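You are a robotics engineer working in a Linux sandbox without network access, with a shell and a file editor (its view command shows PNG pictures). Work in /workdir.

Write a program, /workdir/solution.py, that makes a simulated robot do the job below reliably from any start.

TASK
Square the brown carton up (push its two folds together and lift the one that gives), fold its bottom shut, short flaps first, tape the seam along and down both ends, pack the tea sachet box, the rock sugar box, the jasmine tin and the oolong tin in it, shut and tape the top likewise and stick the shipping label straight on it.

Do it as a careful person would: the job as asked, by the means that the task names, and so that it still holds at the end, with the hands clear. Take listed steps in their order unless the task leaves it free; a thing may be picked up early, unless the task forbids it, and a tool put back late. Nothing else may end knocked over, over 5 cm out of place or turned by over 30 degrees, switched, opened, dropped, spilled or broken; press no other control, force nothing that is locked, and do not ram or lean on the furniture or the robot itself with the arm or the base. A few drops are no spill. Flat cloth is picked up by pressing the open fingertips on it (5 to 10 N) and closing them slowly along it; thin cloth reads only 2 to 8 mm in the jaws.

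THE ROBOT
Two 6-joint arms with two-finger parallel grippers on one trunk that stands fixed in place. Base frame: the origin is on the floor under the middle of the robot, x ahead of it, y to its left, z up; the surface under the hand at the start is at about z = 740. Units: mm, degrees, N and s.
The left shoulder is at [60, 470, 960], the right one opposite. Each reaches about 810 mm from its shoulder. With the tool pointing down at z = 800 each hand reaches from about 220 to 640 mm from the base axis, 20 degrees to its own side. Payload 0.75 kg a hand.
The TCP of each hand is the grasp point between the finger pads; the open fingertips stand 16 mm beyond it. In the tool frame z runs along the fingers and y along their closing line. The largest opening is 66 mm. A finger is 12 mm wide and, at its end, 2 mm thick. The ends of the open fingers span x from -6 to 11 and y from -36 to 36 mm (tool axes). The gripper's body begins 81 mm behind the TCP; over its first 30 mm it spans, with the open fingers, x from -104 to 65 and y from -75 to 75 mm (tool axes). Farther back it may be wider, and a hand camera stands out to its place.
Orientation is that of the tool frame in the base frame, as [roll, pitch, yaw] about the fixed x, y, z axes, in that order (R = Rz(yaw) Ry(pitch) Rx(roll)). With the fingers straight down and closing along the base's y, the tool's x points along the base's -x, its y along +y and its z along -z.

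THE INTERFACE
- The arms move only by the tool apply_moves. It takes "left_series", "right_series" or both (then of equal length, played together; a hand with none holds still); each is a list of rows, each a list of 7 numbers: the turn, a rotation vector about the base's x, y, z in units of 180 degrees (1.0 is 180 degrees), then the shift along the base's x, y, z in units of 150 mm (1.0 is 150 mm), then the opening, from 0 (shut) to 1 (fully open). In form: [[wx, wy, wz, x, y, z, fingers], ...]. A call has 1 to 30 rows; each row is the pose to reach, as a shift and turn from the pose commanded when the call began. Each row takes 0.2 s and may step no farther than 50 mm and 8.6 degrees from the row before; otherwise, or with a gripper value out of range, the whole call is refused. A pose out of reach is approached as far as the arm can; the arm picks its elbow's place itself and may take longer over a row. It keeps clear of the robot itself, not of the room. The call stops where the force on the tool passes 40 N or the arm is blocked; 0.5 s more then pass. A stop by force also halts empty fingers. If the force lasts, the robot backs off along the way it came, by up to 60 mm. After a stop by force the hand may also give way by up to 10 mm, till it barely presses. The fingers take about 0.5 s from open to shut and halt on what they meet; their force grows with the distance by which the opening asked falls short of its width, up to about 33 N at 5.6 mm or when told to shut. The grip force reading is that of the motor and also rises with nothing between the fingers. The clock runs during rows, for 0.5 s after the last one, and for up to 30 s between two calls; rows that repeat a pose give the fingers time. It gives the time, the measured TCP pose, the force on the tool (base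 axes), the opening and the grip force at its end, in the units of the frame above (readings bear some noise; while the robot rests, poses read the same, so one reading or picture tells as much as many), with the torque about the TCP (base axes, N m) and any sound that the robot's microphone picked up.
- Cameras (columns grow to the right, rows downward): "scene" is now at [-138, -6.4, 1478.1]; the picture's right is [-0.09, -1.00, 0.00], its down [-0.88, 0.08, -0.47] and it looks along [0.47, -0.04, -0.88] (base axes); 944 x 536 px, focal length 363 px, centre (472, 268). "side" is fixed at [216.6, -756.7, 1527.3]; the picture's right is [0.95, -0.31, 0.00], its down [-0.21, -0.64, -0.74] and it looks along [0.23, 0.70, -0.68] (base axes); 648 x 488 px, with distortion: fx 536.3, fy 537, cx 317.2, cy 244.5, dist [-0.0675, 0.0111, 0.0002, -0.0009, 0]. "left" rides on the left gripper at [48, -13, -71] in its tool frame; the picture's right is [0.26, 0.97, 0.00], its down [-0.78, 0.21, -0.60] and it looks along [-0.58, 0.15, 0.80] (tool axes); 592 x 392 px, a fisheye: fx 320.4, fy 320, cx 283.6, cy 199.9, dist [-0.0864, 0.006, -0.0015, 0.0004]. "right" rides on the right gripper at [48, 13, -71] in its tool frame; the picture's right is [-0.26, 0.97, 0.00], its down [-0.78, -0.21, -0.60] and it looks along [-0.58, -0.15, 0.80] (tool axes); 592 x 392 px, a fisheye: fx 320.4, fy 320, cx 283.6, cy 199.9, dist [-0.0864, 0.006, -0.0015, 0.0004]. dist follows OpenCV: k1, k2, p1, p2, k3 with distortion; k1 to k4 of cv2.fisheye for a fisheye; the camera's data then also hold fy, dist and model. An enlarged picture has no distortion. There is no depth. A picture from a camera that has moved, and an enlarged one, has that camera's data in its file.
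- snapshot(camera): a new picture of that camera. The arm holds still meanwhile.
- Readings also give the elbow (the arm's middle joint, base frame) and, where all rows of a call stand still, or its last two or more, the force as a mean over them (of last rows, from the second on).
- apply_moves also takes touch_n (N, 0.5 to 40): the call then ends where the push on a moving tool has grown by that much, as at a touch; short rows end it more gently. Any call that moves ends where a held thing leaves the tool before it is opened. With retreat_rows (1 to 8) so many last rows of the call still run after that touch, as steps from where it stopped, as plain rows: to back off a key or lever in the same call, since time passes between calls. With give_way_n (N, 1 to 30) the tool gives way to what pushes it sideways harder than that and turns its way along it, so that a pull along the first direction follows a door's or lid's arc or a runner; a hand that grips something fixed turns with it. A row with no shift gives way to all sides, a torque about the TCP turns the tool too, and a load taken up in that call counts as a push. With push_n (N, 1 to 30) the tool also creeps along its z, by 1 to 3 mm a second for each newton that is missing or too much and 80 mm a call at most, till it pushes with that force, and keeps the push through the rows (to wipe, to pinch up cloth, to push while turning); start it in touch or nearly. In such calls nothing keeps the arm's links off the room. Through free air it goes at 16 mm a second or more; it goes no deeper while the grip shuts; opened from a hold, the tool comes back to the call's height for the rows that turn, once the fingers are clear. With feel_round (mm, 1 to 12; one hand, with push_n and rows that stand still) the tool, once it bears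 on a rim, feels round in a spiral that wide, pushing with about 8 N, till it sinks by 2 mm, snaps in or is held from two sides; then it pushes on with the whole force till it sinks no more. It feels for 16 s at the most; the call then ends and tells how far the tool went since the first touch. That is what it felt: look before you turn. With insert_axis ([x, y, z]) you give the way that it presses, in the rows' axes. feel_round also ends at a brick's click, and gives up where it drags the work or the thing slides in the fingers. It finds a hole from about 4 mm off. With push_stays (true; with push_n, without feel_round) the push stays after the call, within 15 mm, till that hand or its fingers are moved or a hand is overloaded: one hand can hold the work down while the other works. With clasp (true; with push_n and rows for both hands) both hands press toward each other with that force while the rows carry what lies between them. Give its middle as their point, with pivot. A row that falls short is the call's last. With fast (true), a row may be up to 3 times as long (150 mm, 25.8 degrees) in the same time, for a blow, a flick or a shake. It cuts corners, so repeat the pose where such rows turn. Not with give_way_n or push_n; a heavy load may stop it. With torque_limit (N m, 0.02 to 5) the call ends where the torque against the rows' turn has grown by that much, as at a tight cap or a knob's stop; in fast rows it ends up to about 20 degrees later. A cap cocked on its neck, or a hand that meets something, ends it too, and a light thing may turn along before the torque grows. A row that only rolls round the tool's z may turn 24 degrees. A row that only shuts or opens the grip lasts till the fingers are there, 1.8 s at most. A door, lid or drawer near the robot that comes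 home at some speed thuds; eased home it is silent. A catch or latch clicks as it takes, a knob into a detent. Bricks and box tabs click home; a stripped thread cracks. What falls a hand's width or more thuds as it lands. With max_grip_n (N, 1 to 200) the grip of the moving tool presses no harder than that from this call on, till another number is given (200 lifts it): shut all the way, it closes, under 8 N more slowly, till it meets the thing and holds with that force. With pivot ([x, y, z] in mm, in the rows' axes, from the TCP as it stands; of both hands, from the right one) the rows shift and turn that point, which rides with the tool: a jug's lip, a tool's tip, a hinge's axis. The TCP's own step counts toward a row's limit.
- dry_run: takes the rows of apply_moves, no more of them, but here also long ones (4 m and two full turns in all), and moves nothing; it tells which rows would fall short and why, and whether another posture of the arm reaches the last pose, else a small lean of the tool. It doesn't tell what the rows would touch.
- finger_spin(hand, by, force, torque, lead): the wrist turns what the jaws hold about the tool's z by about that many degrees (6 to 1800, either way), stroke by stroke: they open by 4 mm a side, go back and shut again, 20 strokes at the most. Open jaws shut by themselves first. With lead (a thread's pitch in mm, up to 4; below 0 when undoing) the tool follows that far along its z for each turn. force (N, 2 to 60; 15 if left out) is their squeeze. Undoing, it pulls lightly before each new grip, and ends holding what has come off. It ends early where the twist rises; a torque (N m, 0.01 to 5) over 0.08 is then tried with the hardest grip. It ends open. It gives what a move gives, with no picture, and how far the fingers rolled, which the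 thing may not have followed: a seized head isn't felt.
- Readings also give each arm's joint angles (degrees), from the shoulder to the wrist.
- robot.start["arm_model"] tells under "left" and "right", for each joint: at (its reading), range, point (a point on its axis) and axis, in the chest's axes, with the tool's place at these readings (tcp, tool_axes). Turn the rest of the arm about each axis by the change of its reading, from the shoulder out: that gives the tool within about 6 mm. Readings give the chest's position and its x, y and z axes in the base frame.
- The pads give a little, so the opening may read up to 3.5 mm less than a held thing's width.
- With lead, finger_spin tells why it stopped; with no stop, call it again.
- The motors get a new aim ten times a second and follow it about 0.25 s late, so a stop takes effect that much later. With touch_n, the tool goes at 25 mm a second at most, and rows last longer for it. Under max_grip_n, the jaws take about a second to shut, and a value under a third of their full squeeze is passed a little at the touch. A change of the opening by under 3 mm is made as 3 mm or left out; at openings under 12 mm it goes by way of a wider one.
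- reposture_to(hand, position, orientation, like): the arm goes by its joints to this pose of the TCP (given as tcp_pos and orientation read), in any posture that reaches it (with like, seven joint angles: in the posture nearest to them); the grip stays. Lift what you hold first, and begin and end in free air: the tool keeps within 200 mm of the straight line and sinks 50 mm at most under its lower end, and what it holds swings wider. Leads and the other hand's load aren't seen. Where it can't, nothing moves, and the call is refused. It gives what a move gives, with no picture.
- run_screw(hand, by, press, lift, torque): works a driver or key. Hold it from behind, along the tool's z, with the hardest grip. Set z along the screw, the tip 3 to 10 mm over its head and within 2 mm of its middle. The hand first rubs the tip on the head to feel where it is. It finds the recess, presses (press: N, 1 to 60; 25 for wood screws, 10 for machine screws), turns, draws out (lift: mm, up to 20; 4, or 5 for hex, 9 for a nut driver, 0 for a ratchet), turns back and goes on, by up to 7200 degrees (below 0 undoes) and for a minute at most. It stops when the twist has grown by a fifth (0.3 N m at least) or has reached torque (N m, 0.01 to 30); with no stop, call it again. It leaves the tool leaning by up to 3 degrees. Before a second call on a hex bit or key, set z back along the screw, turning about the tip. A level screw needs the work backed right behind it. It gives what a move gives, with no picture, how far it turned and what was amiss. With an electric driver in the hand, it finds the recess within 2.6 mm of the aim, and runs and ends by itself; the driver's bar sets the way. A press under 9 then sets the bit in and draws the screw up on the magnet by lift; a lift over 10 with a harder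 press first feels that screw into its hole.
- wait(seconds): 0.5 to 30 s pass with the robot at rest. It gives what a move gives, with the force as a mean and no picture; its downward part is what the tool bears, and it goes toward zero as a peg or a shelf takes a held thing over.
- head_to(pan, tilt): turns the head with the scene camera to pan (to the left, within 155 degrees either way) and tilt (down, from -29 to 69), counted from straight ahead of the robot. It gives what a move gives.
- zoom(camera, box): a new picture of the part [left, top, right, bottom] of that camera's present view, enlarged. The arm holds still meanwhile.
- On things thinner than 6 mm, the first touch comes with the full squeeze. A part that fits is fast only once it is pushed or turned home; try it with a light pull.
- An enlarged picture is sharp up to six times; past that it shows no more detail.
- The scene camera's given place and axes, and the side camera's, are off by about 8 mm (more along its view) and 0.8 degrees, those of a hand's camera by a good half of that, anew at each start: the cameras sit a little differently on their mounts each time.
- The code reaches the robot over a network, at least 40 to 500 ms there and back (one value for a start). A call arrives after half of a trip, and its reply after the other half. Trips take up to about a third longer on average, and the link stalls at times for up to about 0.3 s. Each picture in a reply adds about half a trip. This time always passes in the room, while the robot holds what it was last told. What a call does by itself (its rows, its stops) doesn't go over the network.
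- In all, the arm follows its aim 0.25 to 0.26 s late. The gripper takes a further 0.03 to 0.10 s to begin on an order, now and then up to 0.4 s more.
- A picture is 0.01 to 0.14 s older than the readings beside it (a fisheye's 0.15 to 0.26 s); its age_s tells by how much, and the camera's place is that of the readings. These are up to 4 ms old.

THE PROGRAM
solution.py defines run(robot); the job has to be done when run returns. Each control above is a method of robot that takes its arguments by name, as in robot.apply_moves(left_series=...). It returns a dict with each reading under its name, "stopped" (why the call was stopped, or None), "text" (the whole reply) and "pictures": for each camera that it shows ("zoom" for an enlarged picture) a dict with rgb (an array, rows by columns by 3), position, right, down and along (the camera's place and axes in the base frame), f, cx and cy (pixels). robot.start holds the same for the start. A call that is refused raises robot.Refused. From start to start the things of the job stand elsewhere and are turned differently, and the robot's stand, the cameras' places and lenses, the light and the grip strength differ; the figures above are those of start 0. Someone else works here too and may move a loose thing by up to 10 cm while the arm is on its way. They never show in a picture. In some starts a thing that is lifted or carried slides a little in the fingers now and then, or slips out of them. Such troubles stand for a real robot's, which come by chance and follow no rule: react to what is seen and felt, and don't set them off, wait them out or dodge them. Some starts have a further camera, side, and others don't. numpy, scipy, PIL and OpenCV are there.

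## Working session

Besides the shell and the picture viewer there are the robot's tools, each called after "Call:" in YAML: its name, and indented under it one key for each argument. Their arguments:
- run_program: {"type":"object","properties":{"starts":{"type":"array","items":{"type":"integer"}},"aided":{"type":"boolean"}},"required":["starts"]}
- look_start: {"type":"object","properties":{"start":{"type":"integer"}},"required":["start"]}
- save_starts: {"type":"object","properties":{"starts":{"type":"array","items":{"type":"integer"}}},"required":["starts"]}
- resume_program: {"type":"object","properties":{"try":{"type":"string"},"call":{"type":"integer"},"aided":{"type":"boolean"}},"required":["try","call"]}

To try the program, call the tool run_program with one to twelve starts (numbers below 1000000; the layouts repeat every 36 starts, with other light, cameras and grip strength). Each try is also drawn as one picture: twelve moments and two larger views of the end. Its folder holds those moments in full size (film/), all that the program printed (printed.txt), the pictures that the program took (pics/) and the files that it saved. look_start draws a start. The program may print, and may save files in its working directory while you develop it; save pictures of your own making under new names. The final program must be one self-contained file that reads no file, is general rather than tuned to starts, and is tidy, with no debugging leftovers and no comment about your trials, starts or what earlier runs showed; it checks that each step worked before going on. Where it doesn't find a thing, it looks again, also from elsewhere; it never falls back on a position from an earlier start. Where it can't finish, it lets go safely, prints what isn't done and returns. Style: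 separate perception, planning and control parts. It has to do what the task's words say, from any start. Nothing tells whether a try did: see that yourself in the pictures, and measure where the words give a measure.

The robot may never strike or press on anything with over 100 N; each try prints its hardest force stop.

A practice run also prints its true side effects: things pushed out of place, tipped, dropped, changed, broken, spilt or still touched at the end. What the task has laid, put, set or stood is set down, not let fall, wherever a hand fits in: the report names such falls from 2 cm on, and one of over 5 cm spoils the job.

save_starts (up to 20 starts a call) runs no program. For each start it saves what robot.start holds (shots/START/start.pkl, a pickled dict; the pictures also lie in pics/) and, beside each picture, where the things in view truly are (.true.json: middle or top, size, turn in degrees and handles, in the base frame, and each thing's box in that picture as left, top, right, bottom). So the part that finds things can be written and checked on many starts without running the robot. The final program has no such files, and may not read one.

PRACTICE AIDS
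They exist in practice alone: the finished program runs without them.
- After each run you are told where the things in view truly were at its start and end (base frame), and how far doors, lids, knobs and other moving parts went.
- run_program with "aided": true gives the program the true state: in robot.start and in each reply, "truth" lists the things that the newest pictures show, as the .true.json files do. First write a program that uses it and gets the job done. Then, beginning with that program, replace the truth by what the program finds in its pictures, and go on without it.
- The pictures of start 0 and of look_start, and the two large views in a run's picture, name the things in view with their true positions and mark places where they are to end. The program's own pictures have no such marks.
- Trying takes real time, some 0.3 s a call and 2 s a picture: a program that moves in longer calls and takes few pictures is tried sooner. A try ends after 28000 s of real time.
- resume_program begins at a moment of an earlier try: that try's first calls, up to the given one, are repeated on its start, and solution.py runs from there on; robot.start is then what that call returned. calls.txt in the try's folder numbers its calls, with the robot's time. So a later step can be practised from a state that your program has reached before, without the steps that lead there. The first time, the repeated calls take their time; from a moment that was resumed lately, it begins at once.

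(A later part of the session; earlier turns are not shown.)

```bash
cd /workdir && cat src/g_ways.py | sed -n 330,600p; cat src/z_dev.py | sed -n 1,174p
```

```text
    deep = SHORT_OVERBEND if box.rim == ON_FLAPS else ()
    return each_hand(*[at_short_flap(box, *station) for station in (*SHORT_START, *SHORT_FOLD, *deep, *SHORT_LEAVE)])


def at_long_flap(hand, box, angle, off=4, force=0, lean=38, skew=0, reach=58, along=0):
    """Closed fingertips off a long flap that is folded in by angle."""
    inward = rot(Z, skew) @ box.across * -OUTWARD[hand]
    return reaching(box.on_long_flap(hand, angle, reach, off, along), frame(inward * sin(lean) - Z * cos(lean), box.along),
                    6, -Z * force)


@for_both
def at_long_flaps(hand, box, angle, off=4, reach=58):
    return at_long_flap(hand, box, angle, off, skew=18 * (hand == LEFT), reach=reach)


LEAVING_FLAP = (70, 4), (45, 8), (20, 20), (20, 60)  # angle and distance of a finger that lets a long flap spring back
RAIL = vec(17, 0, -73)


def long_flap_ways(box):
    return each_hand(at_long_flaps(box, 0, 40, reach=110), at_long_flaps(box, 0, 25), at_long_flaps(box, 45), at_long_flaps(box, 100))


def railing(box, up, force=0, back=0):
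    """The rail of the right hand lies along the seam, where it holds both short flaps down."""
    lean = np.interp(up, (15, 110), (57, 76))
    R = frame(box.across * sin(lean) - Z * cos(lean), -Z)
    return backed(reaching(box.at(0, -19, up - 2), R, 6, -Z * force, RAIL), back)


def far_flap(box, angle, off=4, force=0):
    return at_long_flap(LEFT, box, angle, off - 2, force, lean=50)


def near_flap(box, angle, off=4, force=0):
    return at_long_flap(RIGHT, box, angle, off - 2, force, lean=42, skew=28)


def shutting_ways(box):
    return [Way(LEFT, [raised(far_flap(box, box.far, 45), 80), far_flap(box, box.far, 32), far_flap(box, 0), far_flap(box, 90)]),
            Way(RIGHT, [railing(box, 120), railing(box, 15), railing(box, 3), railing(box, 50, back=35), railing(box, 80, back=110)]),
            Way(RIGHT, [raised(near_flap(box, box.near, 50), 60), near_flap(box, box.near, 35), near_flap(box, 0), near_flap(box, 90)])]


@for_both
def splaying(hand, box, out, up):
    side = box.across * OUTWARD[hand]
    return reaching(box.at(15 * OUTWARD[hand], 0, up - 2) + side * out, frame(-Z, -side), FULL_OPENING, part=TOE)


def splaying_ways(box):
    return each_hand(splaying(box, 60, 115), splaying(box, 60, 55),
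                     *[splaying(box, 75 + 55 * sin(angle), 55 * cos(angle)) for angle in (35, 60, 80, 100)],
                     splaying(box, 122, 10), splaying(box, 100, 50), splaying(box, 95, 110))


def packing_ways(box):
    tin = in_tool(Goal(Z * 17, DOWN), resting(GOODS[JASMINE], np.eye(3), 0, 0, 0, -21))
    return [Way(RIGHT, [steadying(box, 50, 76), steadying(box, 0)]),
            *[Way(LEFT, setting_in(box, tin, berth)) for berth in BERTHS.values()]]


PRESSING_FLAPS = (45, FULL_OPENING, 0), (32, 64, 5), (15, 56, 12), (0, 52, 12)


def astride(box, up, opening=FULL_OPENING, force=0):
    """The left hand with a finger on each long flap."""
    return reaching(box.at(75, 0, up), leaning(box.along, 15), opening, -Z * force)


@for_both
def clasping(hand, box, gap=0, force=0, up=0):
    """Hands that point down and hold the shut carton between its ends."""
    out = box.along * OUTWARD[hand]
    return reaching(box.at(0, 0, up - 32) + out * (113.5 + gap), rot(box.along, -22) @ leaning(out, 12), 52, -out * force, TOE)


def sliding_ways(start, end):
    return each_hand(clasping(start, 14, up=70), *map(clasping, shifts(start, end)), clasping(end, 30, up=70))


@for_both
def flipping(hand, box, angle, gap=0, force=0, up=0):
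    """Level hands, rolled by angle, that hold the carton between its ends."""
    out = box.along * OUTWARD[hand]
    return reaching(at_height(box.at(), TABLE + 90 + up) + out * (113.5 + gap), frame(-out, rot(box.along, angle) @ Z),
                    60, -out * force)


def turning_over(start, end, force):
    return [flipping(box, angle, 0, force, 15 + 75 * min(1, 2 * cos(angle)))
            for box, angle in zip(shifts(start, end, 18), np.linspace(90, -90, 19))]


def flipping_ways(start, end):
    return each_hand(flipping(start, 90, 60, up=150), flipping(start, 90, 25), *turning_over(start, end, 0),
                     flipping(end, -90, 25), flipping(end, -90, 60, up=150))


# ---- The tape gun

GUN_GRASP = Pose(vec(-54, -17.8, -4), frame(-Z, X))  # the tool in the gun's axes
GUN_HELD = GUN_GRASP.inverse()


def at_handle(gun, lean, opening):
    return Goal(gun.at(*GUN_GRASP.p), rot(gun.R[:, 0], lean) @ gun.R @ GUN_GRASP.R, opening)


def raising(gun, held, lean, spin, drag):
    """Goals that raise the gun from lying to hanging, while its nose bears it and is dragged back."""
    ahead = gun.R[:, 0]
    start, bearing = rot(ahead, lean) @ gun.R, rot(Z, spin) @ ahead
    turn = turn_of(frame(np.cross(bearing, Z), bearing * cos(80) - Z * sin(80)) @ start.T)
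    goals = []
    for share in np.linspace(0, 1, 11):
        R = turned_by(turn * share) @ start
        tilt = np.degrees(np.arccos(R[2, 2]))
        nose = gun.at(*GUN_NOSE) - ahead * drag * share + Z * (12 * sin(tilt) + 2 * max(0, tilt - 66))
        goals.append(holding(Pose(nose - R @ GUN_NOSE, R), held))
    return goals + [raised(goals[-1], 60)]


def fetching(gun, lean, spin):
    grasp = at_handle(gun, lean, 50)
    return Way(RIGHT, [raised(backed(grasp, 50), 60), backed(grasp, 50), grasp, *raising(gun, GUN_HELD, lean, spin, 100)[1:]],
               bend=-1)


def eased(held, share):
    """The gun thought of as having turned in the hand by only this share; its roller stays where it is."""
    R = turned_by(turn_of(held.R @ GUN_HELD.R.T) * share) @ GUN_HELD.R
    return Pose(held.at(*GUN_ROLLER) - R @ GUN_ROLLER, R)


def gun_balls(held):
    return cover(placed(held, GUN_PARTS))


def rolling(box, held, along, up, angle):
    """The gun's roller in the seam's plane; angle is that of its handle over the way that it runs."""
    R = frame(-box.across, -box.along * cos(angle) - Z * sin(angle)) @ held.R.T
    return reaching(box.at(along, 0, up), R, 0, part=held.at(*GUN_ROLLER))


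# The stations of the tape's run, as rolling takes them.
AT_END = 125.5
SLANTS = 150, 142, 134, 125  # at the first end; the flatter the gun lies, the less it twists in the grip
ABOVE_END = -170, 80, 110
FIRST_HALF = [(along, 12, 90) for along in (-95, -83, -62, -40)]
SECOND_HALF = *[(along, 12, 70) for along in (-15, 15, 50, 80)], (100, 12, 65)
OFF_EDGE = (116, 19, 50), (134, 12, 35), (137, -4, 22), (135, -20, 22)
CUTS = [(AT_END, -44, angle) for angle in (34, 42, 48, 54, 60)]
AFTER_END = (150, -55, 50), (170, 60, 65), (100, 120, 70)


def before_end(slant):
    return (-150, -48, slant), (-135, -52, slant)


def up_end(slant):
    return [(-AT_END, up, slant) for up in (-52, -43, -31, -19)]


def top_of_end(slant, sunk):
    """The deeper the hand seems to have sunk into the end, the more the gun has twisted, and the lower the roller is."""
    return -AT_END, 0.9 * max(sunk - 2, 0) - 10, slant


def over_edge(slant):
    return (-128, 12, (slant + 118) / 2), (-118, 23, 108), (-95, 22, 90)


def down_end(box):
    """On a low carton, the handle has to rise as the roller goes down, to clear the robot's stand."""
    return [(AT_END, up, np.interp(box.rim + up, (780, 826, 860), (36, 22, 14))) for up in (-16, -26, -37, -48)]


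def beside_tape(box, up, force=0):
    """The left hand holds the carton down by its far flap."""
    return at_long_flap(LEFT, box, 90, up + 2, force, reach=22, along=-10)


def from_edge(box):
    return *FIRST_HALF, *SECOND_HALF, *OFF_EDGE, *down_end(box), CUTS[-2], *AFTER_END[:2]


def taping_ways(box, slant, held=GUN_HELD):
    stations = ABOVE_END, *before_end(slant), (-AT_END, -5, slant), *over_edge(slant), *from_edge(box)
    return [Way(RIGHT, [rolling(box, held, *station) for station in stations], gun_balls(held), -1),
            Way(LEFT, [astride(box, 110), astride(box, 0), astride(box, 45), beside_tape(box, 50), beside_tape(box, 0)])]


# What a work place should have room for, best with the tape gun at a flat slant.
TAPING_WISHES = [partial(taping_ways, slant=slant) for slant in SLANTS[1:]]
BOTTOM_WISHES = [lambda box, taping=taping: taping(box) + short_flap_ways(box) + long_flap_ways(box)
                 for taping in TAPING_WISHES]
TOP_WISHES = [lambda box, taping=taping: taping(box) + shutting_ways(box) + short_flap_ways(box)
              for taping in (*TAPING_WISHES, lambda box: [])]


def viewing_end(box, pitch, turn, roll):
    """The right hand's camera looks at the end that is turned away from the head."""
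    way = rot(Z, turn) @ box.along * cos(pitch) - Z * sin(pitch)
    return reaching(box.at(-LONG / 2, 0, -25), frame(way, rot(way, roll) @ Z), FULL_OPENING, part=vec(-45, 0, 130))


# ---- The label

LABEL_ACROSS = -36  # the label's place beside the seam
LAYING = (-21, 75), (-21, 56), (-27, 42), (-33, 28), (-38, 14), (-40, 6)  # the fingertips, along and up
LEAVING_LABEL = (-55, 8), (-75, 12), (-130, 60)
DABS = (-25, 0), (-48, 22), (-48, -22), (0, -22), (45, -22), (45, 22), (0, 22)
LABEL_GRIPS = [(roll, skew) for skew in (-35, -50, -20, -62, 0, 20) for roll in (1, -1)]


def at_label(point, ahead, grip, opening):
    """The fingers round the end of a label that points ahead; the grip tells the hand's roll and how it is swung."""
    roll, skew = grip
    return reaching(point, frame(ahead * cos(28) - Z * sin(28), np.cross(Z, ahead) * roll) @ rot(Y, skew * roll), opening)


def at_feeder(feeder, grip, inward, up, opening):
    """The fingertips inward of the label's free end and above it."""
    return at_label(feeder.at(inward - LABEL_HALF[0], 0, LABEL_HEIGHT + up), feeder.R[:, 0], grip, opening)


def laying(box, grip, along, up, opening=0):
    return at_label(box.at(along, LABEL_ACROSS, up), box.along, grip, opening)


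def peeling_way(feeder, grip):
    return Way(RIGHT, [at_feeder(feeder, grip, *station, 30) for station in ((-40, 60), (-25, 3), (17, -3), (0, 60), (-20, 130))])


def laying_way(box, grip):
    return Way(RIGHT, [laying(box, grip, *station) for station in ((-21, 130), *LAYING, *LEAVING_LABEL)])


def label_on(box, along=-40, up=0, sag=0):
    """The label on the carton, or over it and sagging from fingertips at that station."""
    ahead = box.along * cos(sag) - Z * sin(sag)
    return Block(box.at(along, LABEL_ACROSS, up) + ahead * 41, frame(np.cross(box.across, ahead), ahead), LABEL_HALF, 'white')


def offset_against(box, wanted, found):
    """Where the carton has to be thought of, so that a label that is held askew comes to lie as wanted."""
    turn = wrap(heading(wanted.R[:, 1]) - heading(found.R[:, 1]))
    x, y, _ = wanted.p + rot(Z, turn) @ (box.at() - found.p)
    return box._replace(x=x, y=y, yaw=box.yaw + turn)


def dabbing(box, along, across, up, force=0):
    return reaching(box.at(along, LABEL_ACROSS + across, up), frame(-box.along * sin(20) - Z * cos(20), box.across),
                    14, -Z * force)


def dabbing_way(box):
    return Way(LEFT, [dabbing(box, 40, 0, 100), dabbing(box, 40, 0, 0), dabbing(box, -50, 0, 0)])


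# ---------------------------------------------------------------- dev harness
import sys, pickle, glob, json, os, time, traceback
np.set_printoptions(precision=1, suppress=True, linewidth=200)
def iv(v): return '(' + ','.join('%.0f' % x for x in v) + ')'
class Spy:
    """wraps the robot: counts calls, keeps the truth"""
    def __init__(s, robot, n=0):
        s.r = robot; s.start = robot.start; s.Refused = robot.Refused; s.n = n; s.last = robot.start; s.truth = {}; s.fresh = set(); s.tf = (0, np.zeros(3)); s.note(robot.start)
    def note(s, r):
        if 'truth' in r:
            s.fresh = {t['name'] for t in r['truth']}; s.truth.update({t['name']: t for t in r['truth']})
    def __getattr__(s, name):
        def f(**kw):
            try: r = getattr(s.r, name)(**kw)
            except s.Refused as e: print('   !! [%d] REFUSED %s %s' % (s.n, name, str(e)[:200])); raise
            s.n += 1; s.last = r; s.note(r)
            for l in r.get('text', '').split('\n'):
                if l.strip() and not 'joints allow' in l and not l.startswith(('heard: rip' * ('roll' not in VERB) or 'time_s', 'time_s', 'left_', 'right_', 'chest', 'head pan', 'stopped in', 'truth', 'stops so far')) and name in ('apply_moves', 'wait'): print('   !! [%d]' % s.n, l[:200]) if l != 'heard: rip' else print('~', end='')
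            if r.get('stopped'): print('   !! [%d] STOP' % s.n, str(r['stopped'])[:110])
            return r
        return f
SPY = JOB = None
def angs():
    return ' '.join(sorted(''.join(w[0] for w in n.split()[2:]).upper() + ':%.0f' % t['now'] for n, t in SPY.truth.items() if 'now' in t and n in SPY.fresh and 'carton' in n))
def tf(p): return rot(Z, SPY.tf[0]) @ vec(*p) + SPY.tf[1]
TRUE = {GUN: 'red tape gun', FEEDER: 'shipping label', CARTON: 'brown carton'}
def versus(name, thing):
    t = SPY.truth.get(TRUE.get(name, name))
    if not t or TRUE.get(name, name) not in SPY.fresh: return angs() if name == CARTON else ''
    c, yaw = tf(t['centre']), t['yaw'] + SPY.tf[0]
    if isinstance(thing, Box):
        l = np.linalg.solve(np.column_stack([thing.along, thing.across, Z]), c - thing.at()); return 'err%s y%.1f %s' % (iv((l[0], l[1] - 76.75 * np.sign(l[1]))), wrap(yaw - thing.yaw, 180), angs())
    if isinstance(thing, Tube): return 'err%s y%.1f %s' % (iv(c[:2] - thing[:2]), wrap(yaw + 90 - thing.yaw), angs()[:14] if not is_flat(thing) else '')
    return 'err%s y%.0f t%d' % (iv((c - thing.p)[:2 if name == FEEDER else 3]), 0 if 'tin' in name else wrap(yaw - heading(thing.R[:, 0]), 90), t['tilt'])
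def short(thing): return iv(thing) if isinstance(thing, (Box, Tube)) else iv(thing.p) + ('TIP' if abs(thing.R[2, 2]) < .9 else '')
LASTFIT = [None]
_sound = sound
def sound(found, length):
    LASTFIT[0] = found; return _sound(found, length)
def fitq(): f = LASTFIT[0]; return '%.2f/%d' % (f.share, f.length) if f else '-'
VERB = set()
def wrapm(cls, name, after):
    old = getattr(cls, name)
    def new(self, *a, **k):
        r = old(self, *a, **k); after(self, r, *a, **k); return r
    new.__name__ = name; setattr(cls, name, new)
def _note(self, r, name, pictures, *a):
    v = versus(name, self.world[name]) if r else ''
    big = r and name != CARTON and v and max(abs(float(x)) for x in v[4:v.index(')')].split(',')) > 4
    if not r or big or name == CARTON or 'see' in VERB: print('  [%d] see %s %s %s n%d %s' % (SPY.n, name[:9], short(self.world[name]) if r else 'NONE', fitq(), len(pictures), v))
wrapm(Crew, 'note', _note)
def rep(m, tag='', hands=HANDS):
    if tag in ('roll', 'swing_gun'):
        k = m[RIGHT]; b = JOB.world[CARTON]; A = np.array([b.along, b.across, Z])
        return print('  [%d] %s at%s miss%s ff%.0f F%s w%.1f %s' % (SPY.n, tag[:4], iv(b._replace(skew=0).local(k.at(k.goal.point))), iv(A @ k.miss(k.goal.point)), np.linalg.norm(k.goal.force), iv(A @ k.force), k.opening, roller_truth()))
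    print('  [%d] %s' % (SPY.n, tag) + ''.join(' | %s p%s miss%s r%.0f F%s w%.1f' % (h[0], iv(k.at(TIP)), iv(k.miss(k.goal.point)), np.linalg.norm(turn_of(k.goal.R @ k.R.T)), iv(k.force), k.opening) for h in hands for k in [m[h]]))
def _move(self, r, ways, *a, **k):
    f = sys._getframe(2); names = []
    while f: names.append(f.f_code.co_name); f = f.f_back
    mine = [n for n in names if hasattr(Job, n)]
    if mine and mine[0] in VERB: rep(self, mine[0], list(ways))
    if mine and mine[0] in ('push_folds', 'close_on_folds'):
        L, R = self[LEFT], self[RIGHT]; e = JOB.world[CARTON].left
        print('[%d] %s ff%.0f R%.1f/%.1f L%.1f gap%.1f miss%.1f FR%s FL%s' % (SPY.n, mine[0][:5], np.linalg.norm(R.goal.force), R.at(TOE)[2] - TABLE, R.at(TOE)[2] + R.miss(TOE)[2] - TABLE, L.at(TOE)[2] - TABLE, (L.at(TOE) - R.at(TOE)) @ e, R.miss(TOE) @ e,
              iv((R.force @ e, R.force[2])), iv((L.force @ e, L.force[2]))), file=open('sq.txt', 'a'))
    if mine and mine[0] in ('roll', 'swing_gun') and 'roll' not in VERB:
        o = sys.stdout; sys.stdout = open('roll.txt', 'a'); print(' '.join(self.sounds[-2:]), len(self.sounds), end=''); rep(self, mine[0]); sys.stdout.close(); sys.stdout = o
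    elif mine and mine[0] not in ('push_folds', 'close_on_folds'):
        o = sys.stdout; sys.stdout = open('moves.txt', 'a'); rep(self, '<'.join(mine[:2]), list(ways)); sys.stdout.close(); sys.stdout = o
wrapm(Motion, 'move', _move)
def true_gun():
    k = JOB.motion[RIGHT]; t = SPY.truth.get('red tape gun')
    if not t or 'red tape gun' not in SPY.fresh or RIGHT not in JOB.held: return None
    c = tf(t['centre']); d = unit(tf(t['handles'][0]) - c); R0 = k.R @ JOB.held[RIGHT][1].R
    def res(v):
        R = turned_by(v) @ R0; x = R[:, 0]
        return np.r_[(R @ unit(vec(-93.5, -17.8, 0)) - d) * 57 / 0.5, (np.degrees(np.arccos(R[2, 2])) - t['tilt']) / 0.35, wrap(heading(x) - t['yaw'] - SPY.tf[0]) * np.hypot(x[0], x[1]) / 0.35, v / 8]
    return Pose(c, turned_by(optimize.least_squares(res, np.zeros(3)).x) @ R0)
def true_box():
    b = JOB.world[CARTON]; t = SPY.truth['brown carton']; w = [v['now'] for n, v in SPY.truth.items() if n.endswith(('left wall', 'right wall')) and n in SPY.fresh]
    yaw = b.yaw + wrap(t['yaw'] + SPY.tf[0] - b.yaw, 180); b = b._replace(yaw=yaw, skew=w[0] - 90 if w else b.skew); c = tf(t['centre'])
    c = c - b.across * 76.75 * np.sign((c - b.at()) @ b.across); return b._replace(x=c[0], y=c[1])
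def roller_truth():
    g = true_gun()
    if g is None: return ''
    b = true_box(); l = np.linalg.solve(np.column_stack([b.along, b.across, Z]), g.at(*GUN_ROLLER) - b.at()); a = -g.R[:, 2]
    return 'TRUE %s g%.0f ax %.0f,%.0f' % (iv(l), atan2(-g.R[2, 0], -g.R[:, 0] @ b.along) % 360, wrap(heading(a) - heading(b.across)), np.degrees(np.arcsin(a[2])))
def _gauge(self, held):
    k = self.motion[RIGHT]; g = true_gun(); o = ''
    if g: o = 'true roller err%s turn%s' % (iv(k.R.T @ (g.at(*GUN_ROLLER) - k.at(held.at(*GUN_ROLLER)))), iv(k.R.T @ turn_of(g.R @ (k.R @ held.R).T)))
    print('  [%d] gauge p%s turn%s %s %s' % (SPY.n, iv(held.p - GUN_HELD.p), iv(turn_of(held.R @ GUN_HELD.R.T)), fitq(), o))
wrapm(Job, 'gauge_gun', _gauge)
_tape_shown = tape_shown
def tape_shown(picture, box, end):
    r = _tape_shown(picture, box, end); a = np.arange(-62, 63, 2)
    st = [(end * 113.5, up) for up in range(-90, 0, 2)] if end else [(x, 0) for x in range(-110, 111, 2)]
    v, = picture.sample(vec(*[[box.at(s, y, u) for y in a] for s, u in st]), 'tape'); t = v > np.median(v[:, np.abs(a) > 36], axis=1, keepdims=True) + 0.07; ok = t.sum(1) > 14
    print('  [%d] tape end %d: %s length %d, across %s' % (SPY.n, end, r, 2 * ok.sum(), iv([a[row].mean() for row in t[ok][::max(ok.sum() // 3, 1)]]))); savepic('tape%d_%d' % (SPY.n, end), picture.view); return r
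_find_label = find_label
def find_label(pictures, guess, loose):
    r = _find_label(pictures, guess, loose); t = SPY.truth.get('shipping label'); b = JOB.world[CARTON]; savepic('label%d' % SPY.n, pictures[-1].view)
    print('  [%d] label %s %s | true %s' % (SPY.n, r and '%s y%.1f t%.0f' % (iv(b.local(r.p)), wrap(heading(r.R[:, 1]) - 90 - b.yaw), np.degrees(np.arccos(r.R[2, 2]))), fitq(), t and '%s y%.1f t%d' % (iv(b.local(tf(t['centre']))), wrap(t['yaw'] + SPY.tf[0] - b.yaw, 90), t['tilt']))); return r
def _survey(self, r):
    P = [(vec(*(t[:2] if n == CARTON else t.p[:2])), vec(*SPY.truth[TRUE.get(n, n)]['centre'][:2])) for n, t in self.world.items() if TRUE.get(n, n) in SPY.truth and n != LEAFLET]
    if len(P) > 3:
        A, B = map(np.array, zip(*P)); a, b = A - A.mean(0), B - B.mean(0); th = atan2(np.sum(b[:, 0] * a[:, 1] - b[:, 1] * a[:, 0]), np.sum(a * b))
        SPY.tf = th, flat(A.mean(0) - rot(Z, th)[:2, :2] @ B.mean(0))
    c = self.sight.calibration; c.shots, c.marks, c.pairs = [], [], []
wrapm(Crew, 'survey', _survey)
_withdraw = Job.withdraw
def withdraw(self):
    e = sys.exc_info()[1]
    if e: print('  [%d] TROUBLE %s @ %s' % (SPY.n, str(e)[:100], ' '.join('%s:%d' % (f.name, f.lineno) for f in traceback.extract_tb(e.__traceback__) if hasattr(Job, f.name)))); rep(self.motion)
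    if e and 'do not give' not in str(e):
        try: savepic('trouble%d' % SPY.n, self.sight.enlarged(vec(380, -40, 800), 330).view)
        except Exception as x: print('no pic', x)
    _withdraw(self)
Job.withdraw = withdraw
def savepic(name, v): cv2.imwrite(name + '.png', v.rgb[..., ::-1])
class _Pk(pickle.Pickler):
    def persistent_id(s, o):
        if isinstance(o, Spy): return ('spy',)
        if isinstance(o, type) and globals().get(o.__name__) is o and o.__module__ == __name__: return ('cls', o.__name__)
    def reducer_override(s, o):
        c = type(o)
        if globals().get(c.__name__) is c and c.__module__ == __name__ and not isinstance(o, Spy):
            if isinstance(o, tuple): return c, tuple(o)
            if isinstance(o, dict): return c, (dict(o), o.table)
            return object.__new__, (c,), o.__dict__
        return NotImplemented
class _Up(pickle.Unpickler):
    def persistent_load(s, i): return SPY if i[0] == 'spy' else globals()[i[1]]
def keep(index):
    JOB.roller = None
    _Pk(open('ck%d.pkl' % SPY.n, 'wb')).dump((JOB, index, SPY.truth, SPY.tf))
def begin(robot, src=None):
    global SPY, JOB
    sys.stdout = open('log.txt', 'w', buffering=1); SPY = Spy(robot, src[1] if src else 0); index = 0
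    if src:
        fs = glob.glob('/workdir/runs/%03d_%s/ck%d.pkl' % (src[0], src[2] if len(src) > 2 else '*', src[1]))
        JOB, index, truth, SPY.tf = _Up(open(fs[0], 'rb')).load(); truth.update(SPY.truth); SPY.truth = truth
        c = JOB.world.get(CARTON)
        if isinstance(c, Box) and c.skew > 100: JOB.world[CARTON] = c._replace(skew=0, rim=c.skew)
    else: JOB = Job(SPY)
    return index
def play(robot, src=None, last=99, verb='', tries=4):
    VERB.update(verb.split()); first = begin(robot, src)
    for index, (name, step) in list(enumerate(JOB.steps()))[first:last + 1]:
        t0 = time.process_time()
        try: JOB.persist(step, tries)
        except Trouble as e: print('GAVE UP', name, e); return False
        except Exception: traceback.print_exc(file=sys.stdout); return False
        keep(index + 1); print('== %d %s done, ck %d, t %.0f cpu %.0f' % (index, name, SPY.n, SPY.last.get('time_s', 0), time.process_time() - t0))
    return True
def sidepic(p, r=90, name=None):
    global SIDECAM
    if 'SIDECAM' not in globals(): SIDECAM = SPY.snapshot(camera='side')['pictures']['side']
    c = SIDECAM; d = p - vec(*c['position']); z = d @ vec(*c['along']); u, v = c['cx'] + c['f'] * (d @ vec(*c['right'])) / z, c['cy'] + c['f'] * (d @ vec(*c['down'])) / z; k = c['f'] * r / z
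    rgb = SPY.zoom(camera='side', box=[u - k * 1.2, v - k, u + k * 1.2, v + k])['pictures']['zoom']['rgb']; cv2.imwrite((name or 'side%d' % SPY.n) + '.png', np.asarray(rgb)[..., ::-1])

def _pf(self, r, tube, height): print('  [%d] push h%.1f %s' % (SPY.n, height, 'OK' if r else 'slipped'))
wrapm(Job, 'push_folds', _pf)
_best = Job.best_place
def best_place(self, carton, spots, wishes):
    t0 = time.process_time(); place, wish = _best(self, carton, spots, wishes)
    print('  [%d] place %s wish %d/%d rate %.2f footing %.0f cpu %.0f' % (SPY.n, iv(place[:3]), list(wishes).index(wish), len(wishes), rate_all(wish(place), self.world.blocks(CARTON, *self.packed)), self.world.footing(place), time.process_time() - t0)); return place, wish
Job.best_place = best_place
_st = Job.start_tape
def start_tape(self, box, slant): print('  [%d] slant %d' % (SPY.n, slant)); return _st(self, box, slant)
Job.start_tape = start_tape
def _cc(self, r): savepic('packed%d' % SPY.n, self.close_pictures(CARTON)[0].view)
wrapm(Job, 'check_contents', _cc)
```

```bash
cd /workdir && cat runs/099_start0/log.txt | cut -c1-210 | sed -n 1,70p; ls runs/099_start0
```

```text
  [81] see tape gun (466,-598,769) 0.88/680 n3 err(-2,7,0) y1 t0
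  [81] see label fee (590,-458,740) 0.98/1330 n3 err(-5,8) y1 t0
  [81] see carton (464,-111,-2,1) 0.65/3105 n3 err(-7,6) y0.2 
  [81] see tea sache (520,206,761) 0.15/125 n3 err(-13,4,0) y1 t0
  [81] see rock suga (651,199,758) 0.35/210 n3 err(-14,5,0) y-1 t0
  [81] see jasmine t (396,102,761) 1.00/25 n3 err(-11,3,0) y0 t0
  [81] see oolong ti (367,279,761) 0.87/445 n3 err(-13,2,0) y0 t0
== 0 look the table over done, ck 81, t 0 cpu 36
== 1 clear the goods out of the way done, ck 174, t 0 cpu 19
  [179] see carton (464,-111,-2,1) 0.68/1600 n1 err(1,1) y-0.5 
  [179] place (375,0,0) wish 0/1 rate 0.47 footing 48 cpu 6
  [191] see carton (463,-111,-3,1) 0.62/2210 n3 err(2,1) y-0.2 
  [208] see carton (381,-5,-2,1) 0.62/1610 n1 err(-1,1) y0.2 
  [220] see carton (380,-4,-2,1) 0.64/2445 n3 err(0,1) y0.0 
  [248] push h6.5 OK
  [261] see carton (391,57,-4,90) 0.83/1805 n1 err(1,1) y0.3 BBF:0 LBF:0 LT
== 2 square the carton up done, ck 261, t 0 cpu 17
  [263] see carton (390,52,-4,92) 0.74/2055 n1 err(1,6) y0.3 BBF:0 LBF:0 LT
  [268] see carton (390,52,-4,92) 0.74/2055 n1 err(1,6) y0.3 BBF:0 LBF:0 LT
  [281] see carton (391,52,-4,92) 0.69/3615 n3 err(0,6) y0.5 BBF:0 BW:91 FB
  [281] place (350,-20,142) wish 0/3 rate 1.00 footing 23 cpu 1
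  [302] see carton (355,-16,142,-1,-1,-1,-1,-2,917) 0.92/3025 n1 err(-2,-0) y-0.2 FBF:0 LBF:0 RBF:-0
== 3 stand it bottom up done, ck 302, t 0 cpu 12
  [304] see carton (355,-16,142,-1,-1,-1,-1,-2,917) 0.92/3025 n1 err(-2,-0) y-0.2 FBF:0 LBF:0 RBF:-0
  [317] see carton (355,-16,143,-1,-1,-1,-1,-2,917) 0.77/3680 n3 err(-1,-0) y-0.4 BBF:-1 BW:90 FBF:0 LBF:0 LTF:0 LW:90 RBF:-0 RTF:0 RW:90
  [329] see carton (356,-19,141,99,99,-2,-1,-4,917) 0.90/2930 n1 err(-1,1) y-0.6 FBF:0
  [341] see carton (356,-19,141,99,99,-2,-1,-4,917) 0.76/4140 n3 err(-1,1) y-0.7 BBF:-1 BTF:1 BW:93 FBF:0 FTF:-0 LBF:99 LW:87 RBF:100 RW:87
  [344] TROUBLE a hand was held back @ persist:2126 shut_bottom:2453 check_arrival:2163
  [344]  | l p(404,30,971) miss(-14,-12,-1) r2 F(8,3,1) w5.9 | r p(317,-57,970) miss(4,-0,-1) r1 F(-7,-8,2) w5.9
  [355] see carton (340,-35,141,94,90,8,10,-4,917) 0.95/2960 n1 err(-1,0) y-1.2 FBF:12 RBF:91 RW:87
  [367] see carton (340,-35,141,94,90,8,10,-4,917) 0.85/4050 n3 err(-1,0) y-1.4 BBF:8 BW:93 FBF:12 LBF:93 LTF:0 LW:87 RBF:91 RTF:0 RW:87
  [379] see carton (320,-63,141,92,93,5,42,-4,917) 0.88/2530 n1 err(-1,1) y-1.2 FBF:43 RBF:95 RW:88
  [392] see carton (320,-63,141,92,93,5,42,-4,917) 0.74/3740 n3 err(-1,1) y-1.2 BBF:5 BTF:0 BW:92 FBF:43 FTF:6 LBF:93 LW:88 RBF:95 RW:88
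  [409] see carton (295,-139,110,88,88,91,40,-1,917) 0.72/1785 n1 err(-2,1) y-0.8 BBF:7 BW:90 FBF:41 FTF:5 RBF:94 RTF:1 RW:90
== 4 fold its bottom shut done, ck 409, t 0 cpu 23
  [411] see carton (295,-139,110,88,88,89,40,-1,917) 0.71/1780 n1 err(-2,1) y-0.8 BBF:7 BW:90 FBF:41 FTF:5 RBF:94 RTF:1 RW:90
  [412] place (350,-20,142) wish 0/2 rate 1.00 footing 23 cpu 0
  [424] see carton (295,-140,110,88,88,89,40,-2,917) 0.50/2550 n3 err(-3,1) y-0.5 BBF:7 BW:90 FBF:41 LBF:93 LTF:-1 LW:90 RBF:94 RTF:1 RW:90
  [436] see carton (350,-25,143,91,88,93,40,-3,917) 0.71/2065 n1 err(-2,1) y-0.8 FBF:41 RBF:94
  [455] gauge p(-1,-0,-3) turn(-6,2,1) 0.53/545 true roller err(4,0,2) turn(-1,-0,1)
  [469] see carton (350,-25,143,91,88,93,40,-3,917) 0.71/2985 n3 err(-3,1) y-0.5 BBF:7 BW:92 FBF:41 LBF:93 LTF:-1 LW:88 RBF:94 RW:88
  [474] see carton (345,-31,143,90,90,90,90,-3,917) 0.75/1815 n1 err(-1,2) y-1.2 BBF:7 BW:92 FBF:90 FTF:10 LBF:94 LTF:-1 LW:88 RBF:94
  [474] slant 150
  [478] gauge p(-2,0,-1) turn(-6,-0,1) 0.66/780 true roller err(1,-5,-2) turn(0,1,-0)
  [489] gauge p(-2,-3,-2) turn(-4,-1,-3) 0.66/775 true roller err(1,-6,2) turn(-1,0,-0)
  [501] gauge p(-1,-5,1) turn(-4,-2,-5) 0.63/745 true roller err(-1,-22,0) turn(-0,0,-5)
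  [511] TROUBLE the tape does not stick @ persist:2126 tape:2617 run_tape:2638 start_tape:2939 start_tape:2672
  [511]  | l p(286,19,920) miss(4,2,-1) r1 F(-2,-0,22) w52.4 | r p(626,-221,943) miss(-3,-2,-5) r0 F(-5,-2,-3) w25.4
  [518] gauge p(-2,-6,-2) turn(-4,-0,-6) 0.58/680 true roller err(-0,-27,12) turn(1,-3,-6)
  [540] see carton (343,-20,146,90,90,95,53,-4,917) 0.70/1905 n1 err(-2,1) y-0.4 FBF:54
  [561] gauge p(-2,-0,-10) turn(-0,3,0) 0.59/535 true roller err(3,-1,1) turn(-6,-0,1)
  [574] see carton (343,-20,146,90,90,95,53,-4,917) 0.70/2860 n3 err(-3,1) y-0.2 BBF:4 BW:93 FBF:54 LBF:93 LTF:-1 LW:87 RBF:95 RW:87
  [579] see carton (339,-25,146,90,90,90,90,-4,917) 0.76/1800 n1 err(-1,1) y-1.5 BBF:4 BW:92 FBF:90 FTF:12 LBF:94 LTF:-1 LW:88 RBF:95
  [579] slant 150
  [583] gauge p(-3,-0,-6) turn(-3,1,1) 0.69/810 true roller err(0,-4,-2) turn(-3,0,0)
  [595] gauge p(-3,-2,-5) turn(-4,1,-1) 0.65/765 true roller err(0,-4,-2) turn(-3,1,0)
  [606] gauge p(-3,-3,-1) turn(-6,-1,-1) 0.63/745 true roller err(-1,-1,-9) turn(0,2,1)
  [614] TROUBLE the tape does not stick @ persist:2126 tape:2617 run_tape:2638 start_tape:2939 start_tape:2672
  [614]  | l p(276,22,920) miss(4,0,-1) r1 F(-2,-0,22) w51.3 | r p(626,-201,942) miss(-4,-3,-4) r1 F(-4,-0,-2) w21.3
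  [621] gauge p(-3,-4,-3) turn(-5,-1,-3) 0.59/695 true roller err(-2,-1,-5) turn(-1,1,1)
  [644] see carton (336,-12,149,90,90,94,53,-4,917) 0.70/1900 n1 err(-2,1) y-1.1 BBF:4 FBF:54
  [665] gauge p(-2,-0,-8) turn(0,2,0) 0.61/545 true roller err(3,-2,2) turn(-7,-0,1)
  [678] see carton (336,-12,149,90,90,94,53,-4,917) 0.70/2790 n3 err(-2,1) y-1.0 BBF:4 BW:93 FBF:54 LBF:94 LTF:-1 LW:87 RBF:96 RW:87
  [683] see carton (332,-18,149,90,90,90,90,-3,917) 0.77/1790 n1 err(-1,2) y-1.0 BBF:4 BW:92 FBF:90 FTF:12 LBF:95 LTF:-1 LW:88 RBF:95
  [683] slant 150
  [687] gauge p(-3,-1,-4) turn(-3,1,1) 0.70/825 true roller err(-1,-3,-2) turn(-3,0,1)
  [700] gauge p(-3,-2,-3) turn(-4,-0,-1) 0.70/820 true roller err(-0,-3,-5) turn(-2,1,0)
  [713] gauge p(-3,-5,-1) turn(-4,-1,-5) 0.69/815 true roller err(-0,-7,-2) turn(-1,1,-1)
  [724] TROUBLE the tape does not stick @ persist:2126 tape:2617 run_tape:2638 start_tape:2939 start_tape:2672
  [724]  | l p(265,24,919) miss(7,2,-0) r1 F(-2,-2,24) w51.6 | r p(627,-176,938) miss(0,-2,1) r0 F(-4,-1,-2) w24.6
calls.txt
ck174.pkl
ck261.pkl
ck302.pkl
ck409.pkl
ck81.pkl
film
film.png
log.txt
moves.txt
pics
printed.txt
roll.txt
solution.py
sq.txt
trouble344.png
trouble511.png
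trouble614.png
trouble724.png
```

```bash
cd /workdir && cat src/d_shapes.py src/e_fit.py
```

```text
# ======================================================================================
# Perception: the shapes of the things
# ======================================================================================

CARTON, GUN, FEEDER, LEAFLET, LABEL = 'carton', 'tape gun', 'label feeder', 'leaflet', 'label'
Kind = namedtuple('Kind', 'half paint round')
TEA, SUGAR, JASMINE, OOLONG = 'tea sachet box', 'rock sugar box', 'jasmine tin', 'oolong tin'
GOODS = {TEA: Kind(vec(55, 27.5, 21), 'purple', False), SUGAR: Kind(vec(47.5, 25, 18), 'yellow', False),
         JASMINE: Kind(vec(27.5, 27.5, 21), 'green', True), OOLONG: Kind(vec(27.5, 27.5, 21), 'red', True)}

# The tape gun lies on its side, with x toward its nose and z up.
GUN_HEIGHT = 29.0
GUN_ROLLER, GUN_NOSE = vec(141.5, -50.5, 0), vec(141.5, -50.5, -GUN_HEIGHT)
GUN_PARTS = [block((-14, -42.5, -24), (91, 62.5, 24), 'orange', round=True),
             block((-150.5, -27.5, -14.5), (-24, -8.5, 14.5), 'red'),
             block((129.5, -62.5, -26), (153.5, -38.5, 26), round=True)]

# The feeder's x is the way that its label points, away from the end that stands out.
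LABEL_HALF, LABEL_HEIGHT = vec(57, 38, 0.3), 75.0
FEEDER_PARTS = [block((-24, -59, 0), (84, 59, 73), 'dark'),
                Block(Z * LABEL_HEIGHT, np.eye(3), LABEL_HALF, 'white')]

LONG, SHORT, WALL, FLAP, BOARD = 223.5, 153.5, 101.0, 75.0, 3.5
ON_FLAPS, UPRIGHT = TABLE + 177, TABLE + 104  # the height of the long flaps' creases
FLOOR = TABLE + 8
FLAT = 1.0  # how far the flat carton is opened

TABLE_TOP = block((100, -900, 600), (1100, 900, TABLE + 2 * BOARD))
STAND = [block((-400, -700, TABLE + 25), (PLATFORM_EDGE, 700, PLATFORM_TOP)),
         *[block(shoulder(hand) - vec(85, 85, 130), shoulder(hand) + vec(85, 85, 50), round=True) for hand in HANDS]]


def placed(pose, parts):
    return [pose.place(part) for part in parts]


def lying(x, y, yaw, z=TABLE):
    return Pose(vec(x, y, z), rot(Z, yaw))


def attitudes(kind):
    """The ways in which one of the goods can lie, the upright one first."""
    return [np.eye(3), rot(X, 90)] + ([] if kind.round else [rot(Y, 90)])


def resting(kind, attitude, x, y, yaw, floor=TABLE):
    return Block(vec(x, y, floor + np.abs(attitude[2]) @ kind.half), rot(Z, yaw) @ attitude, *kind)


def panel(start, end, middle, half):
    """A board from start to end that reaches to both sides along middle."""
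    return Block((start + end) / 2, frame(np.cross(end - start, middle), end - start),
                 vec(np.linalg.norm(end - start) / 2, half, BOARD / 2), 'card')


class Tube(namedtuple('Tube', 'x y yaw opened')):
    """The carton lying on a long wall with its flaps out. Flat, it reaches out to the right of that wall."""

    @property
    def left(self):
        return toward(self.yaw + 90)

    def at(self, left, up=0):
        return vec(self.x, self.y, TABLE + up) + self.left * left

    def folds(self):
        return {LEFT: self.at(110), RIGHT: self.at(-110 - 150 * cos(self.opened), 150 * sin(self.opened))}

    def pose(self):
        """Its middle, with x to the left, y up and z from the bottom flaps to the top ones."""
        return Pose(self.at(-75 * cos(self.opened), BOARD + 75 * sin(self.opened)), frame(toward(self.yaw), self.left))

    def blocks(self):
        lean = -self.left * cos(self.opened) + Z * sin(self.opened)
        corners = [self.at(110, BOARD), self.at(-110, BOARD)]
        corners += [corners[1] + 150 * lean, corners[0] + 150 * lean]
        parts = []
        for a, b in zip(corners, corners[1:] + corners[:1]):
            inset, out = 2 * unit(b - a), np.cross(toward(self.yaw), unit(b - a)) * BOARD / 2
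            parts.append(panel(a + inset + out, b - inset + out, toward(self.yaw), WALL / 2 + FLAP))
        return parts


def is_flat(thing):
    return isinstance(thing, Tube) and thing.opened == FLAT


class Box(namedtuple('Box', 'x y yaw left right far near skew rim', defaults=(0, 0, 0, 0, 0, ON_FLAPS))):
    """The standing carton: its middle, its seam's heading, how far each upper flap is folded in,
    how far its corners are out of square, and its height."""

    @property
    def along(self):
        return toward(self.yaw)

    @property
    def across(self):
        return toward(self.yaw - 90 + self.skew)

    @property
    def flaps(self):
        return vec(*self[3:7])

    def at(self, along=0, across=0, up=0):
        """A point reckoned from the middle of the shut top: toward the left end, toward the far side, and up."""
        return vec(self.x, self.y, self.rim + 2 + up) + self.along * along + self.across * across

    def local(self, point):
        return np.array([self.along, self.across, Z]) @ (point - self.at())

    def on_long_flap(self, hand, angle, reach, off=0, along=0):
        """A point off the outer face of the long flap on a hand's side (the far one is the left hand's)."""
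        out = SHORT / 2 - reach * sin(angle) + off * cos(angle)
        return self.at(along, OUTWARD[hand] * out, reach * cos(angle) + off * sin(angle) - 2)

    def folded(self, left, right, far, near):
        return self._replace(left=left, right=right, far=far, near=near)

    def creases(self):
        """For each flap, the middle of its crease and the axis that it folds in about."""
        return [(self.at(LONG / 2, 0, -6), self.across), (self.at(-LONG / 2, 0, -6), -self.across),
                (self.at(0, SHORT / 2, -2), -self.along), (self.at(0, -SHORT / 2, -2), self.along)]

    def blocks(self):
        """The four walls, then their flaps."""
        walls, flaps = [], []
        for (crease, side), width, angle in zip(self.creases(), (SHORT, SHORT, LONG, LONG), self.flaps):
            walls.append(panel(at_height(crease, TABLE), crease, side, (width + BOARD) / 2))
            flaps.append(panel(crease, crease + FLAP * rot(side, angle) @ Z, side, (width - BOARD) / 2 - 1))
        return walls + flaps


# ======================================================================================
# Perception: fitting shapes to pictures
# ======================================================================================

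# The least and the greatest hue, saturation and brightness, where the table is white.
PAINTS = {'card': ((18, 0.25, 0.15), (39, 0.9, 9)), 'orange': ((20, 0.58, 0.2), (37, 1, 9)),
          'yellow': ((38, 0.42, 0.3), (58, 1, 9)), 'green': ((95, 0.22, 0.15), (165, 1, 9)),
          'purple': ((265, 0.22, 0.1), (325, 1, 9)), 'red': ((-15, 0.42, 0.2), (15, 1, 9)),
          'dark': ((-99, 0, 0), (999, 0.33, 0.45)), 'white': ((-99, 0, 0.62), (999, 0.17, 9))}
WORKTOP = vec(*[(x, y, TABLE) for x in range(230, 750, 12) for y in range(-600, 400, 12)])

Outline = namedtuple('Outline', 'part own points normals inner')
Fit = namedtuple('Fit', 'values share length')  # the share of the outline in view that was found, and its length


def table_colour(view):
    pixels = view.project(WORKTOP)
    colours = view.rgb[tuple(pixels[view.shows(pixels)].astype(int).T[::-1])].astype(float)
    if len(colours) < 100:
        return None
    return np.median(colours[colours.min(axis=1) >= np.percentile(colours.min(axis=1), 70)], axis=0)


class Picture:
    """A view whose pixels are sorted by colour."""

    def __init__(self, view, white):
        self.view = view
        rgb = (cv2.GaussianBlur(view.rgb, (0, 0), 0.7) / white).astype(np.float32)
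        self.hsv = cv2.cvtColor(rgb, cv2.COLOR_RGB2HSV)
        self.hsv[..., 0] -= 360 * (self.hsv[..., 0] > 335)
        self.layers = {name: cv2.inRange(self.hsv, *limits).astype(np.float32) / 255 for name, limits in PAINTS.items()}
        brush = np.ones((int(2.5 * view.focal[0] / max(view.position[2] - TABLE, 250)) * 2 + 1,) * 2)
        card = cv2.morphologyEx(self.layers['card'], cv2.MORPH_OPEN, brush)
        print_or_shade = ((self.hsv[..., 1] > 0.25) | (self.hsv[..., 2] < 0.42)) * (1 - card)
        for paint in ('purple', 'green'):
            solid = cv2.morphologyEx(self.layers[paint], cv2.MORPH_OPEN, np.ones((3, 3)))
            self.layers[paint] = np.maximum(solid, cv2.dilate(solid, brush, iterations=3) * print_or_shade)
        for kind in GOODS.values():
            self.layers[kind.paint] = cv2.morphologyEx(self.layers[kind.paint], cv2.MORPH_CLOSE, brush)
        self.layers['dark'] *= 1 - np.max([self.layers[name] for name in ('card', 'green', 'purple')], axis=0)
        self.layers['shade'] = np.log(self.hsv[..., 2] + 0.05)
        self.layers['tape'] = np.log(rgb + 0.02) @ vec(1.5, -1, 0)  # tape is redder or brighter than card
        self.layers['seen'] = np.ones_like(self.layers['shade'])

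    def sample(self, points, *layers):
        pixels = self.view.project(points)
        return [ndimage.map_coordinates(self.layers[name], [pixels[..., 1], pixels[..., 0]], order=1) for name in layers]

    def patches(self, paint, height, least):
        """The middles of this paint's patches, taken to be at that height, that cover at least so many mm²."""
        mask = cv2.morphologyEx(self.layers[paint].astype(np.uint8), cv2.MORPH_CLOSE, np.ones((3, 3)))
        _, _, stats, middles = cv2.connectedComponentsWithStats(mask)
        points = self.view.on_level(middles, height)
        areas = stats[:, 4] * (np.linalg.norm(points - self.view.position, axis=1) / self.view.focal[0]) ** 2
        return [points[k] for k in np.argsort(-areas) if k and areas[k] > least]


def outline(blocks, eye, screens=(), only=None, spacing=5):
    """Points on the painted blocks' outlines that the eye can see, with outward normals across the line of sight."""
    found = []
    for index, part in enumerate(blocks):
        corners = part.corners()
        local = (corners - eye) @ frame(part.p - eye, vec(0.3, 1, 0.1))
        if part.paint is None or only not in (None, index) or local[:, 2].min() < 5:
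            continue
        ring = corners[cv2.convexHull((local[:, :2] / local[:, 2:]).astype(np.float32), returnPoints=False)[:, 0]]
        sides = np.roll(ring, -1, axis=0) - ring
        lengths = np.linalg.norm(sides, axis=1)
        side, rest = np.divmod(np.interp(np.arange(spacing / 2, lengths.sum(), spacing),
                                         np.r_[0, np.cumsum(lengths)], np.arange(len(ring) + 1)), 1)
        points = ring[side.astype(int)] + sides[side.astype(int)] * rest[:, None]
        normals = np.cross(sides[side.astype(int)], points - eye)
        normals /= np.linalg.norm(normals, axis=1, keepdims=True)
        hidden, inner = np.zeros((2, len(points)), bool)
        for other in [*blocks[:index], *blocks[index + 1:], *screens]:
            hidden |= other.hides(points + normals * 1.5, eye)
            if other.paint == part.paint:
                inner |= other.hides(2 * (points + normals * 3) - eye, eye)
        columns = np.full(len(points), index), (points - part.p) @ part.R / part.half, points, normals, inner
        found.append([column[~hidden] for column in columns])
    return Outline(*map(np.concatenate, zip(*found))) if found else None


def edges_near(line, blocks, picture, reach):
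    """For each point of an outline: how far out the best edge lies, how clear it is, and whether the spot is in view."""
    step = max(reach / 12, 0.4)
    count, width = int(reach / step), max(int(3.5 / step), 4)
    offsets = (np.arange(-count - width, count + width) + 0.5) * step
    probes = line.points[:, None] + line.normals[:, None] * offsets[:, None]
    paints = np.array([blocks[index].paint for index in line.part])
    seen, dark, shade, *layers = picture.sample(probes, 'seen', 'dark', 'shade', *np.unique(paints))
    paint = np.array(layers)[np.unique(paints, return_inverse=True)[1], np.arange(len(paints))]
    blind = np.maximum(1 - seen, dark * ~np.isin(paints, ('dark', 'white'))[:, None])

    def sides(values, size):
        sums = np.pad(np.cumsum(values, axis=1), ((0, 0), (1, 0)))
        middle = np.arange(width, width + 2 * count + 1)
        return (sums[:, middle] - sums[:, middle - size]) / size, (sums[:, middle + size] - sums[:, middle]) / size

    inside, outside = sides(paint, width)
    contrast = np.abs(np.subtract(*sides(shade, max(int(1.6 / step), 1))))
    clear = np.where(line.inner[:, None], inside * contrast / (contrast + 0.06), inside - outside)
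    clear *= np.maximum(*sides(blind, width)) < 0.4
    places = np.arange(-count, count + 1) * step
    best = (clear * (1 - 0.3 * (places / reach) ** 2)).argmax(axis=1)
    middle = slice(width + count - 3, width + count + 3)
    return places[best], clear[np.arange(len(best)), best], blind[:, middle].mean(axis=1) < 0.3


def fit(shape, start, spread, pictures, reaches=(16, 10, 6, 4, 3), screens=()):
    """The values, each within about its spread of start, for which the blocks of shape(values) match the pictures."""
    start, spread = vec(*start), vec(*spread)
    values = start.copy()
    for reach in reaches:
        blocks = shape(values)
        nudged = [shape(values + step) for step in np.eye(len(values)) * 0.1]
        places, axes = np.array([[b.p for b in s] for s in nudged]), np.array([[b.R * b.half for b in s] for s in nudged])
        rows = [np.zeros((0, len(values) + 4))]
        for picture in pictures:
            line = outline(blocks, picture.view.position, screens)
            if line is None or not len(line.part):
                continue
            moved = places[:, line.part] + np.einsum('vnij,nj->vni', axes[:, line.part], line.own) - line.points
            grain = np.linalg.norm(line.points - picture.view.position, axis=1) / picture.view.focal[0]
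            rows.append(np.column_stack([np.einsum('vni,ni->nv', moved, line.normals) / 0.1, 0.15 / (1 + grain ** 2),
                                         *edges_near(line, blocks, picture, reach)]))
        rows = np.vstack(rows)
        slopes, (trust, misses, clear, in_view) = rows[:, :-4], rows[:, -4:].T
        change = np.zeros(len(values))
        for scale in (1, 0.6, 0.35, 0.35):
            weights = trust * (clear > 0.4) * clear / (1 + ((misses - slopes @ change) / (scale * reach)) ** 2) ** 2
            change = np.linalg.solve(slopes.T @ (slopes * weights[:, None]) + np.diag(spread ** -2),
                                     slopes.T @ (weights * misses) + (start - values) / spread ** 2)
        values += change
    matched = ((clear > 0.4) & (np.abs(misses - slopes @ change) < 2.5)).sum()
    return Fit(values, matched / max(((in_view > 0) | (clear > 0.4)).sum(), 1), 5 * matched)


def agreement(blocks, pictures):
    """How well these blocks match the pictures just as they are."""
    return fit(lambda _: blocks, [0], [1], pictures, (4,))


def merit(found):
    return found.share ** 2 * found.length


def best_fit(shape, starts, spread, pictures, reach=30, screens=()):
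    """Fits roughly from each of the starts, and closely from the best of them."""
    rough = [fit(shape, start, spread, pictures, (reach, reach / 2, reach / 4, 4), screens) for start in starts]
    return fit(shape, max(rough, key=merit).values, spread, pictures, (8, 5, 4, 3), screens) if rough else None
```

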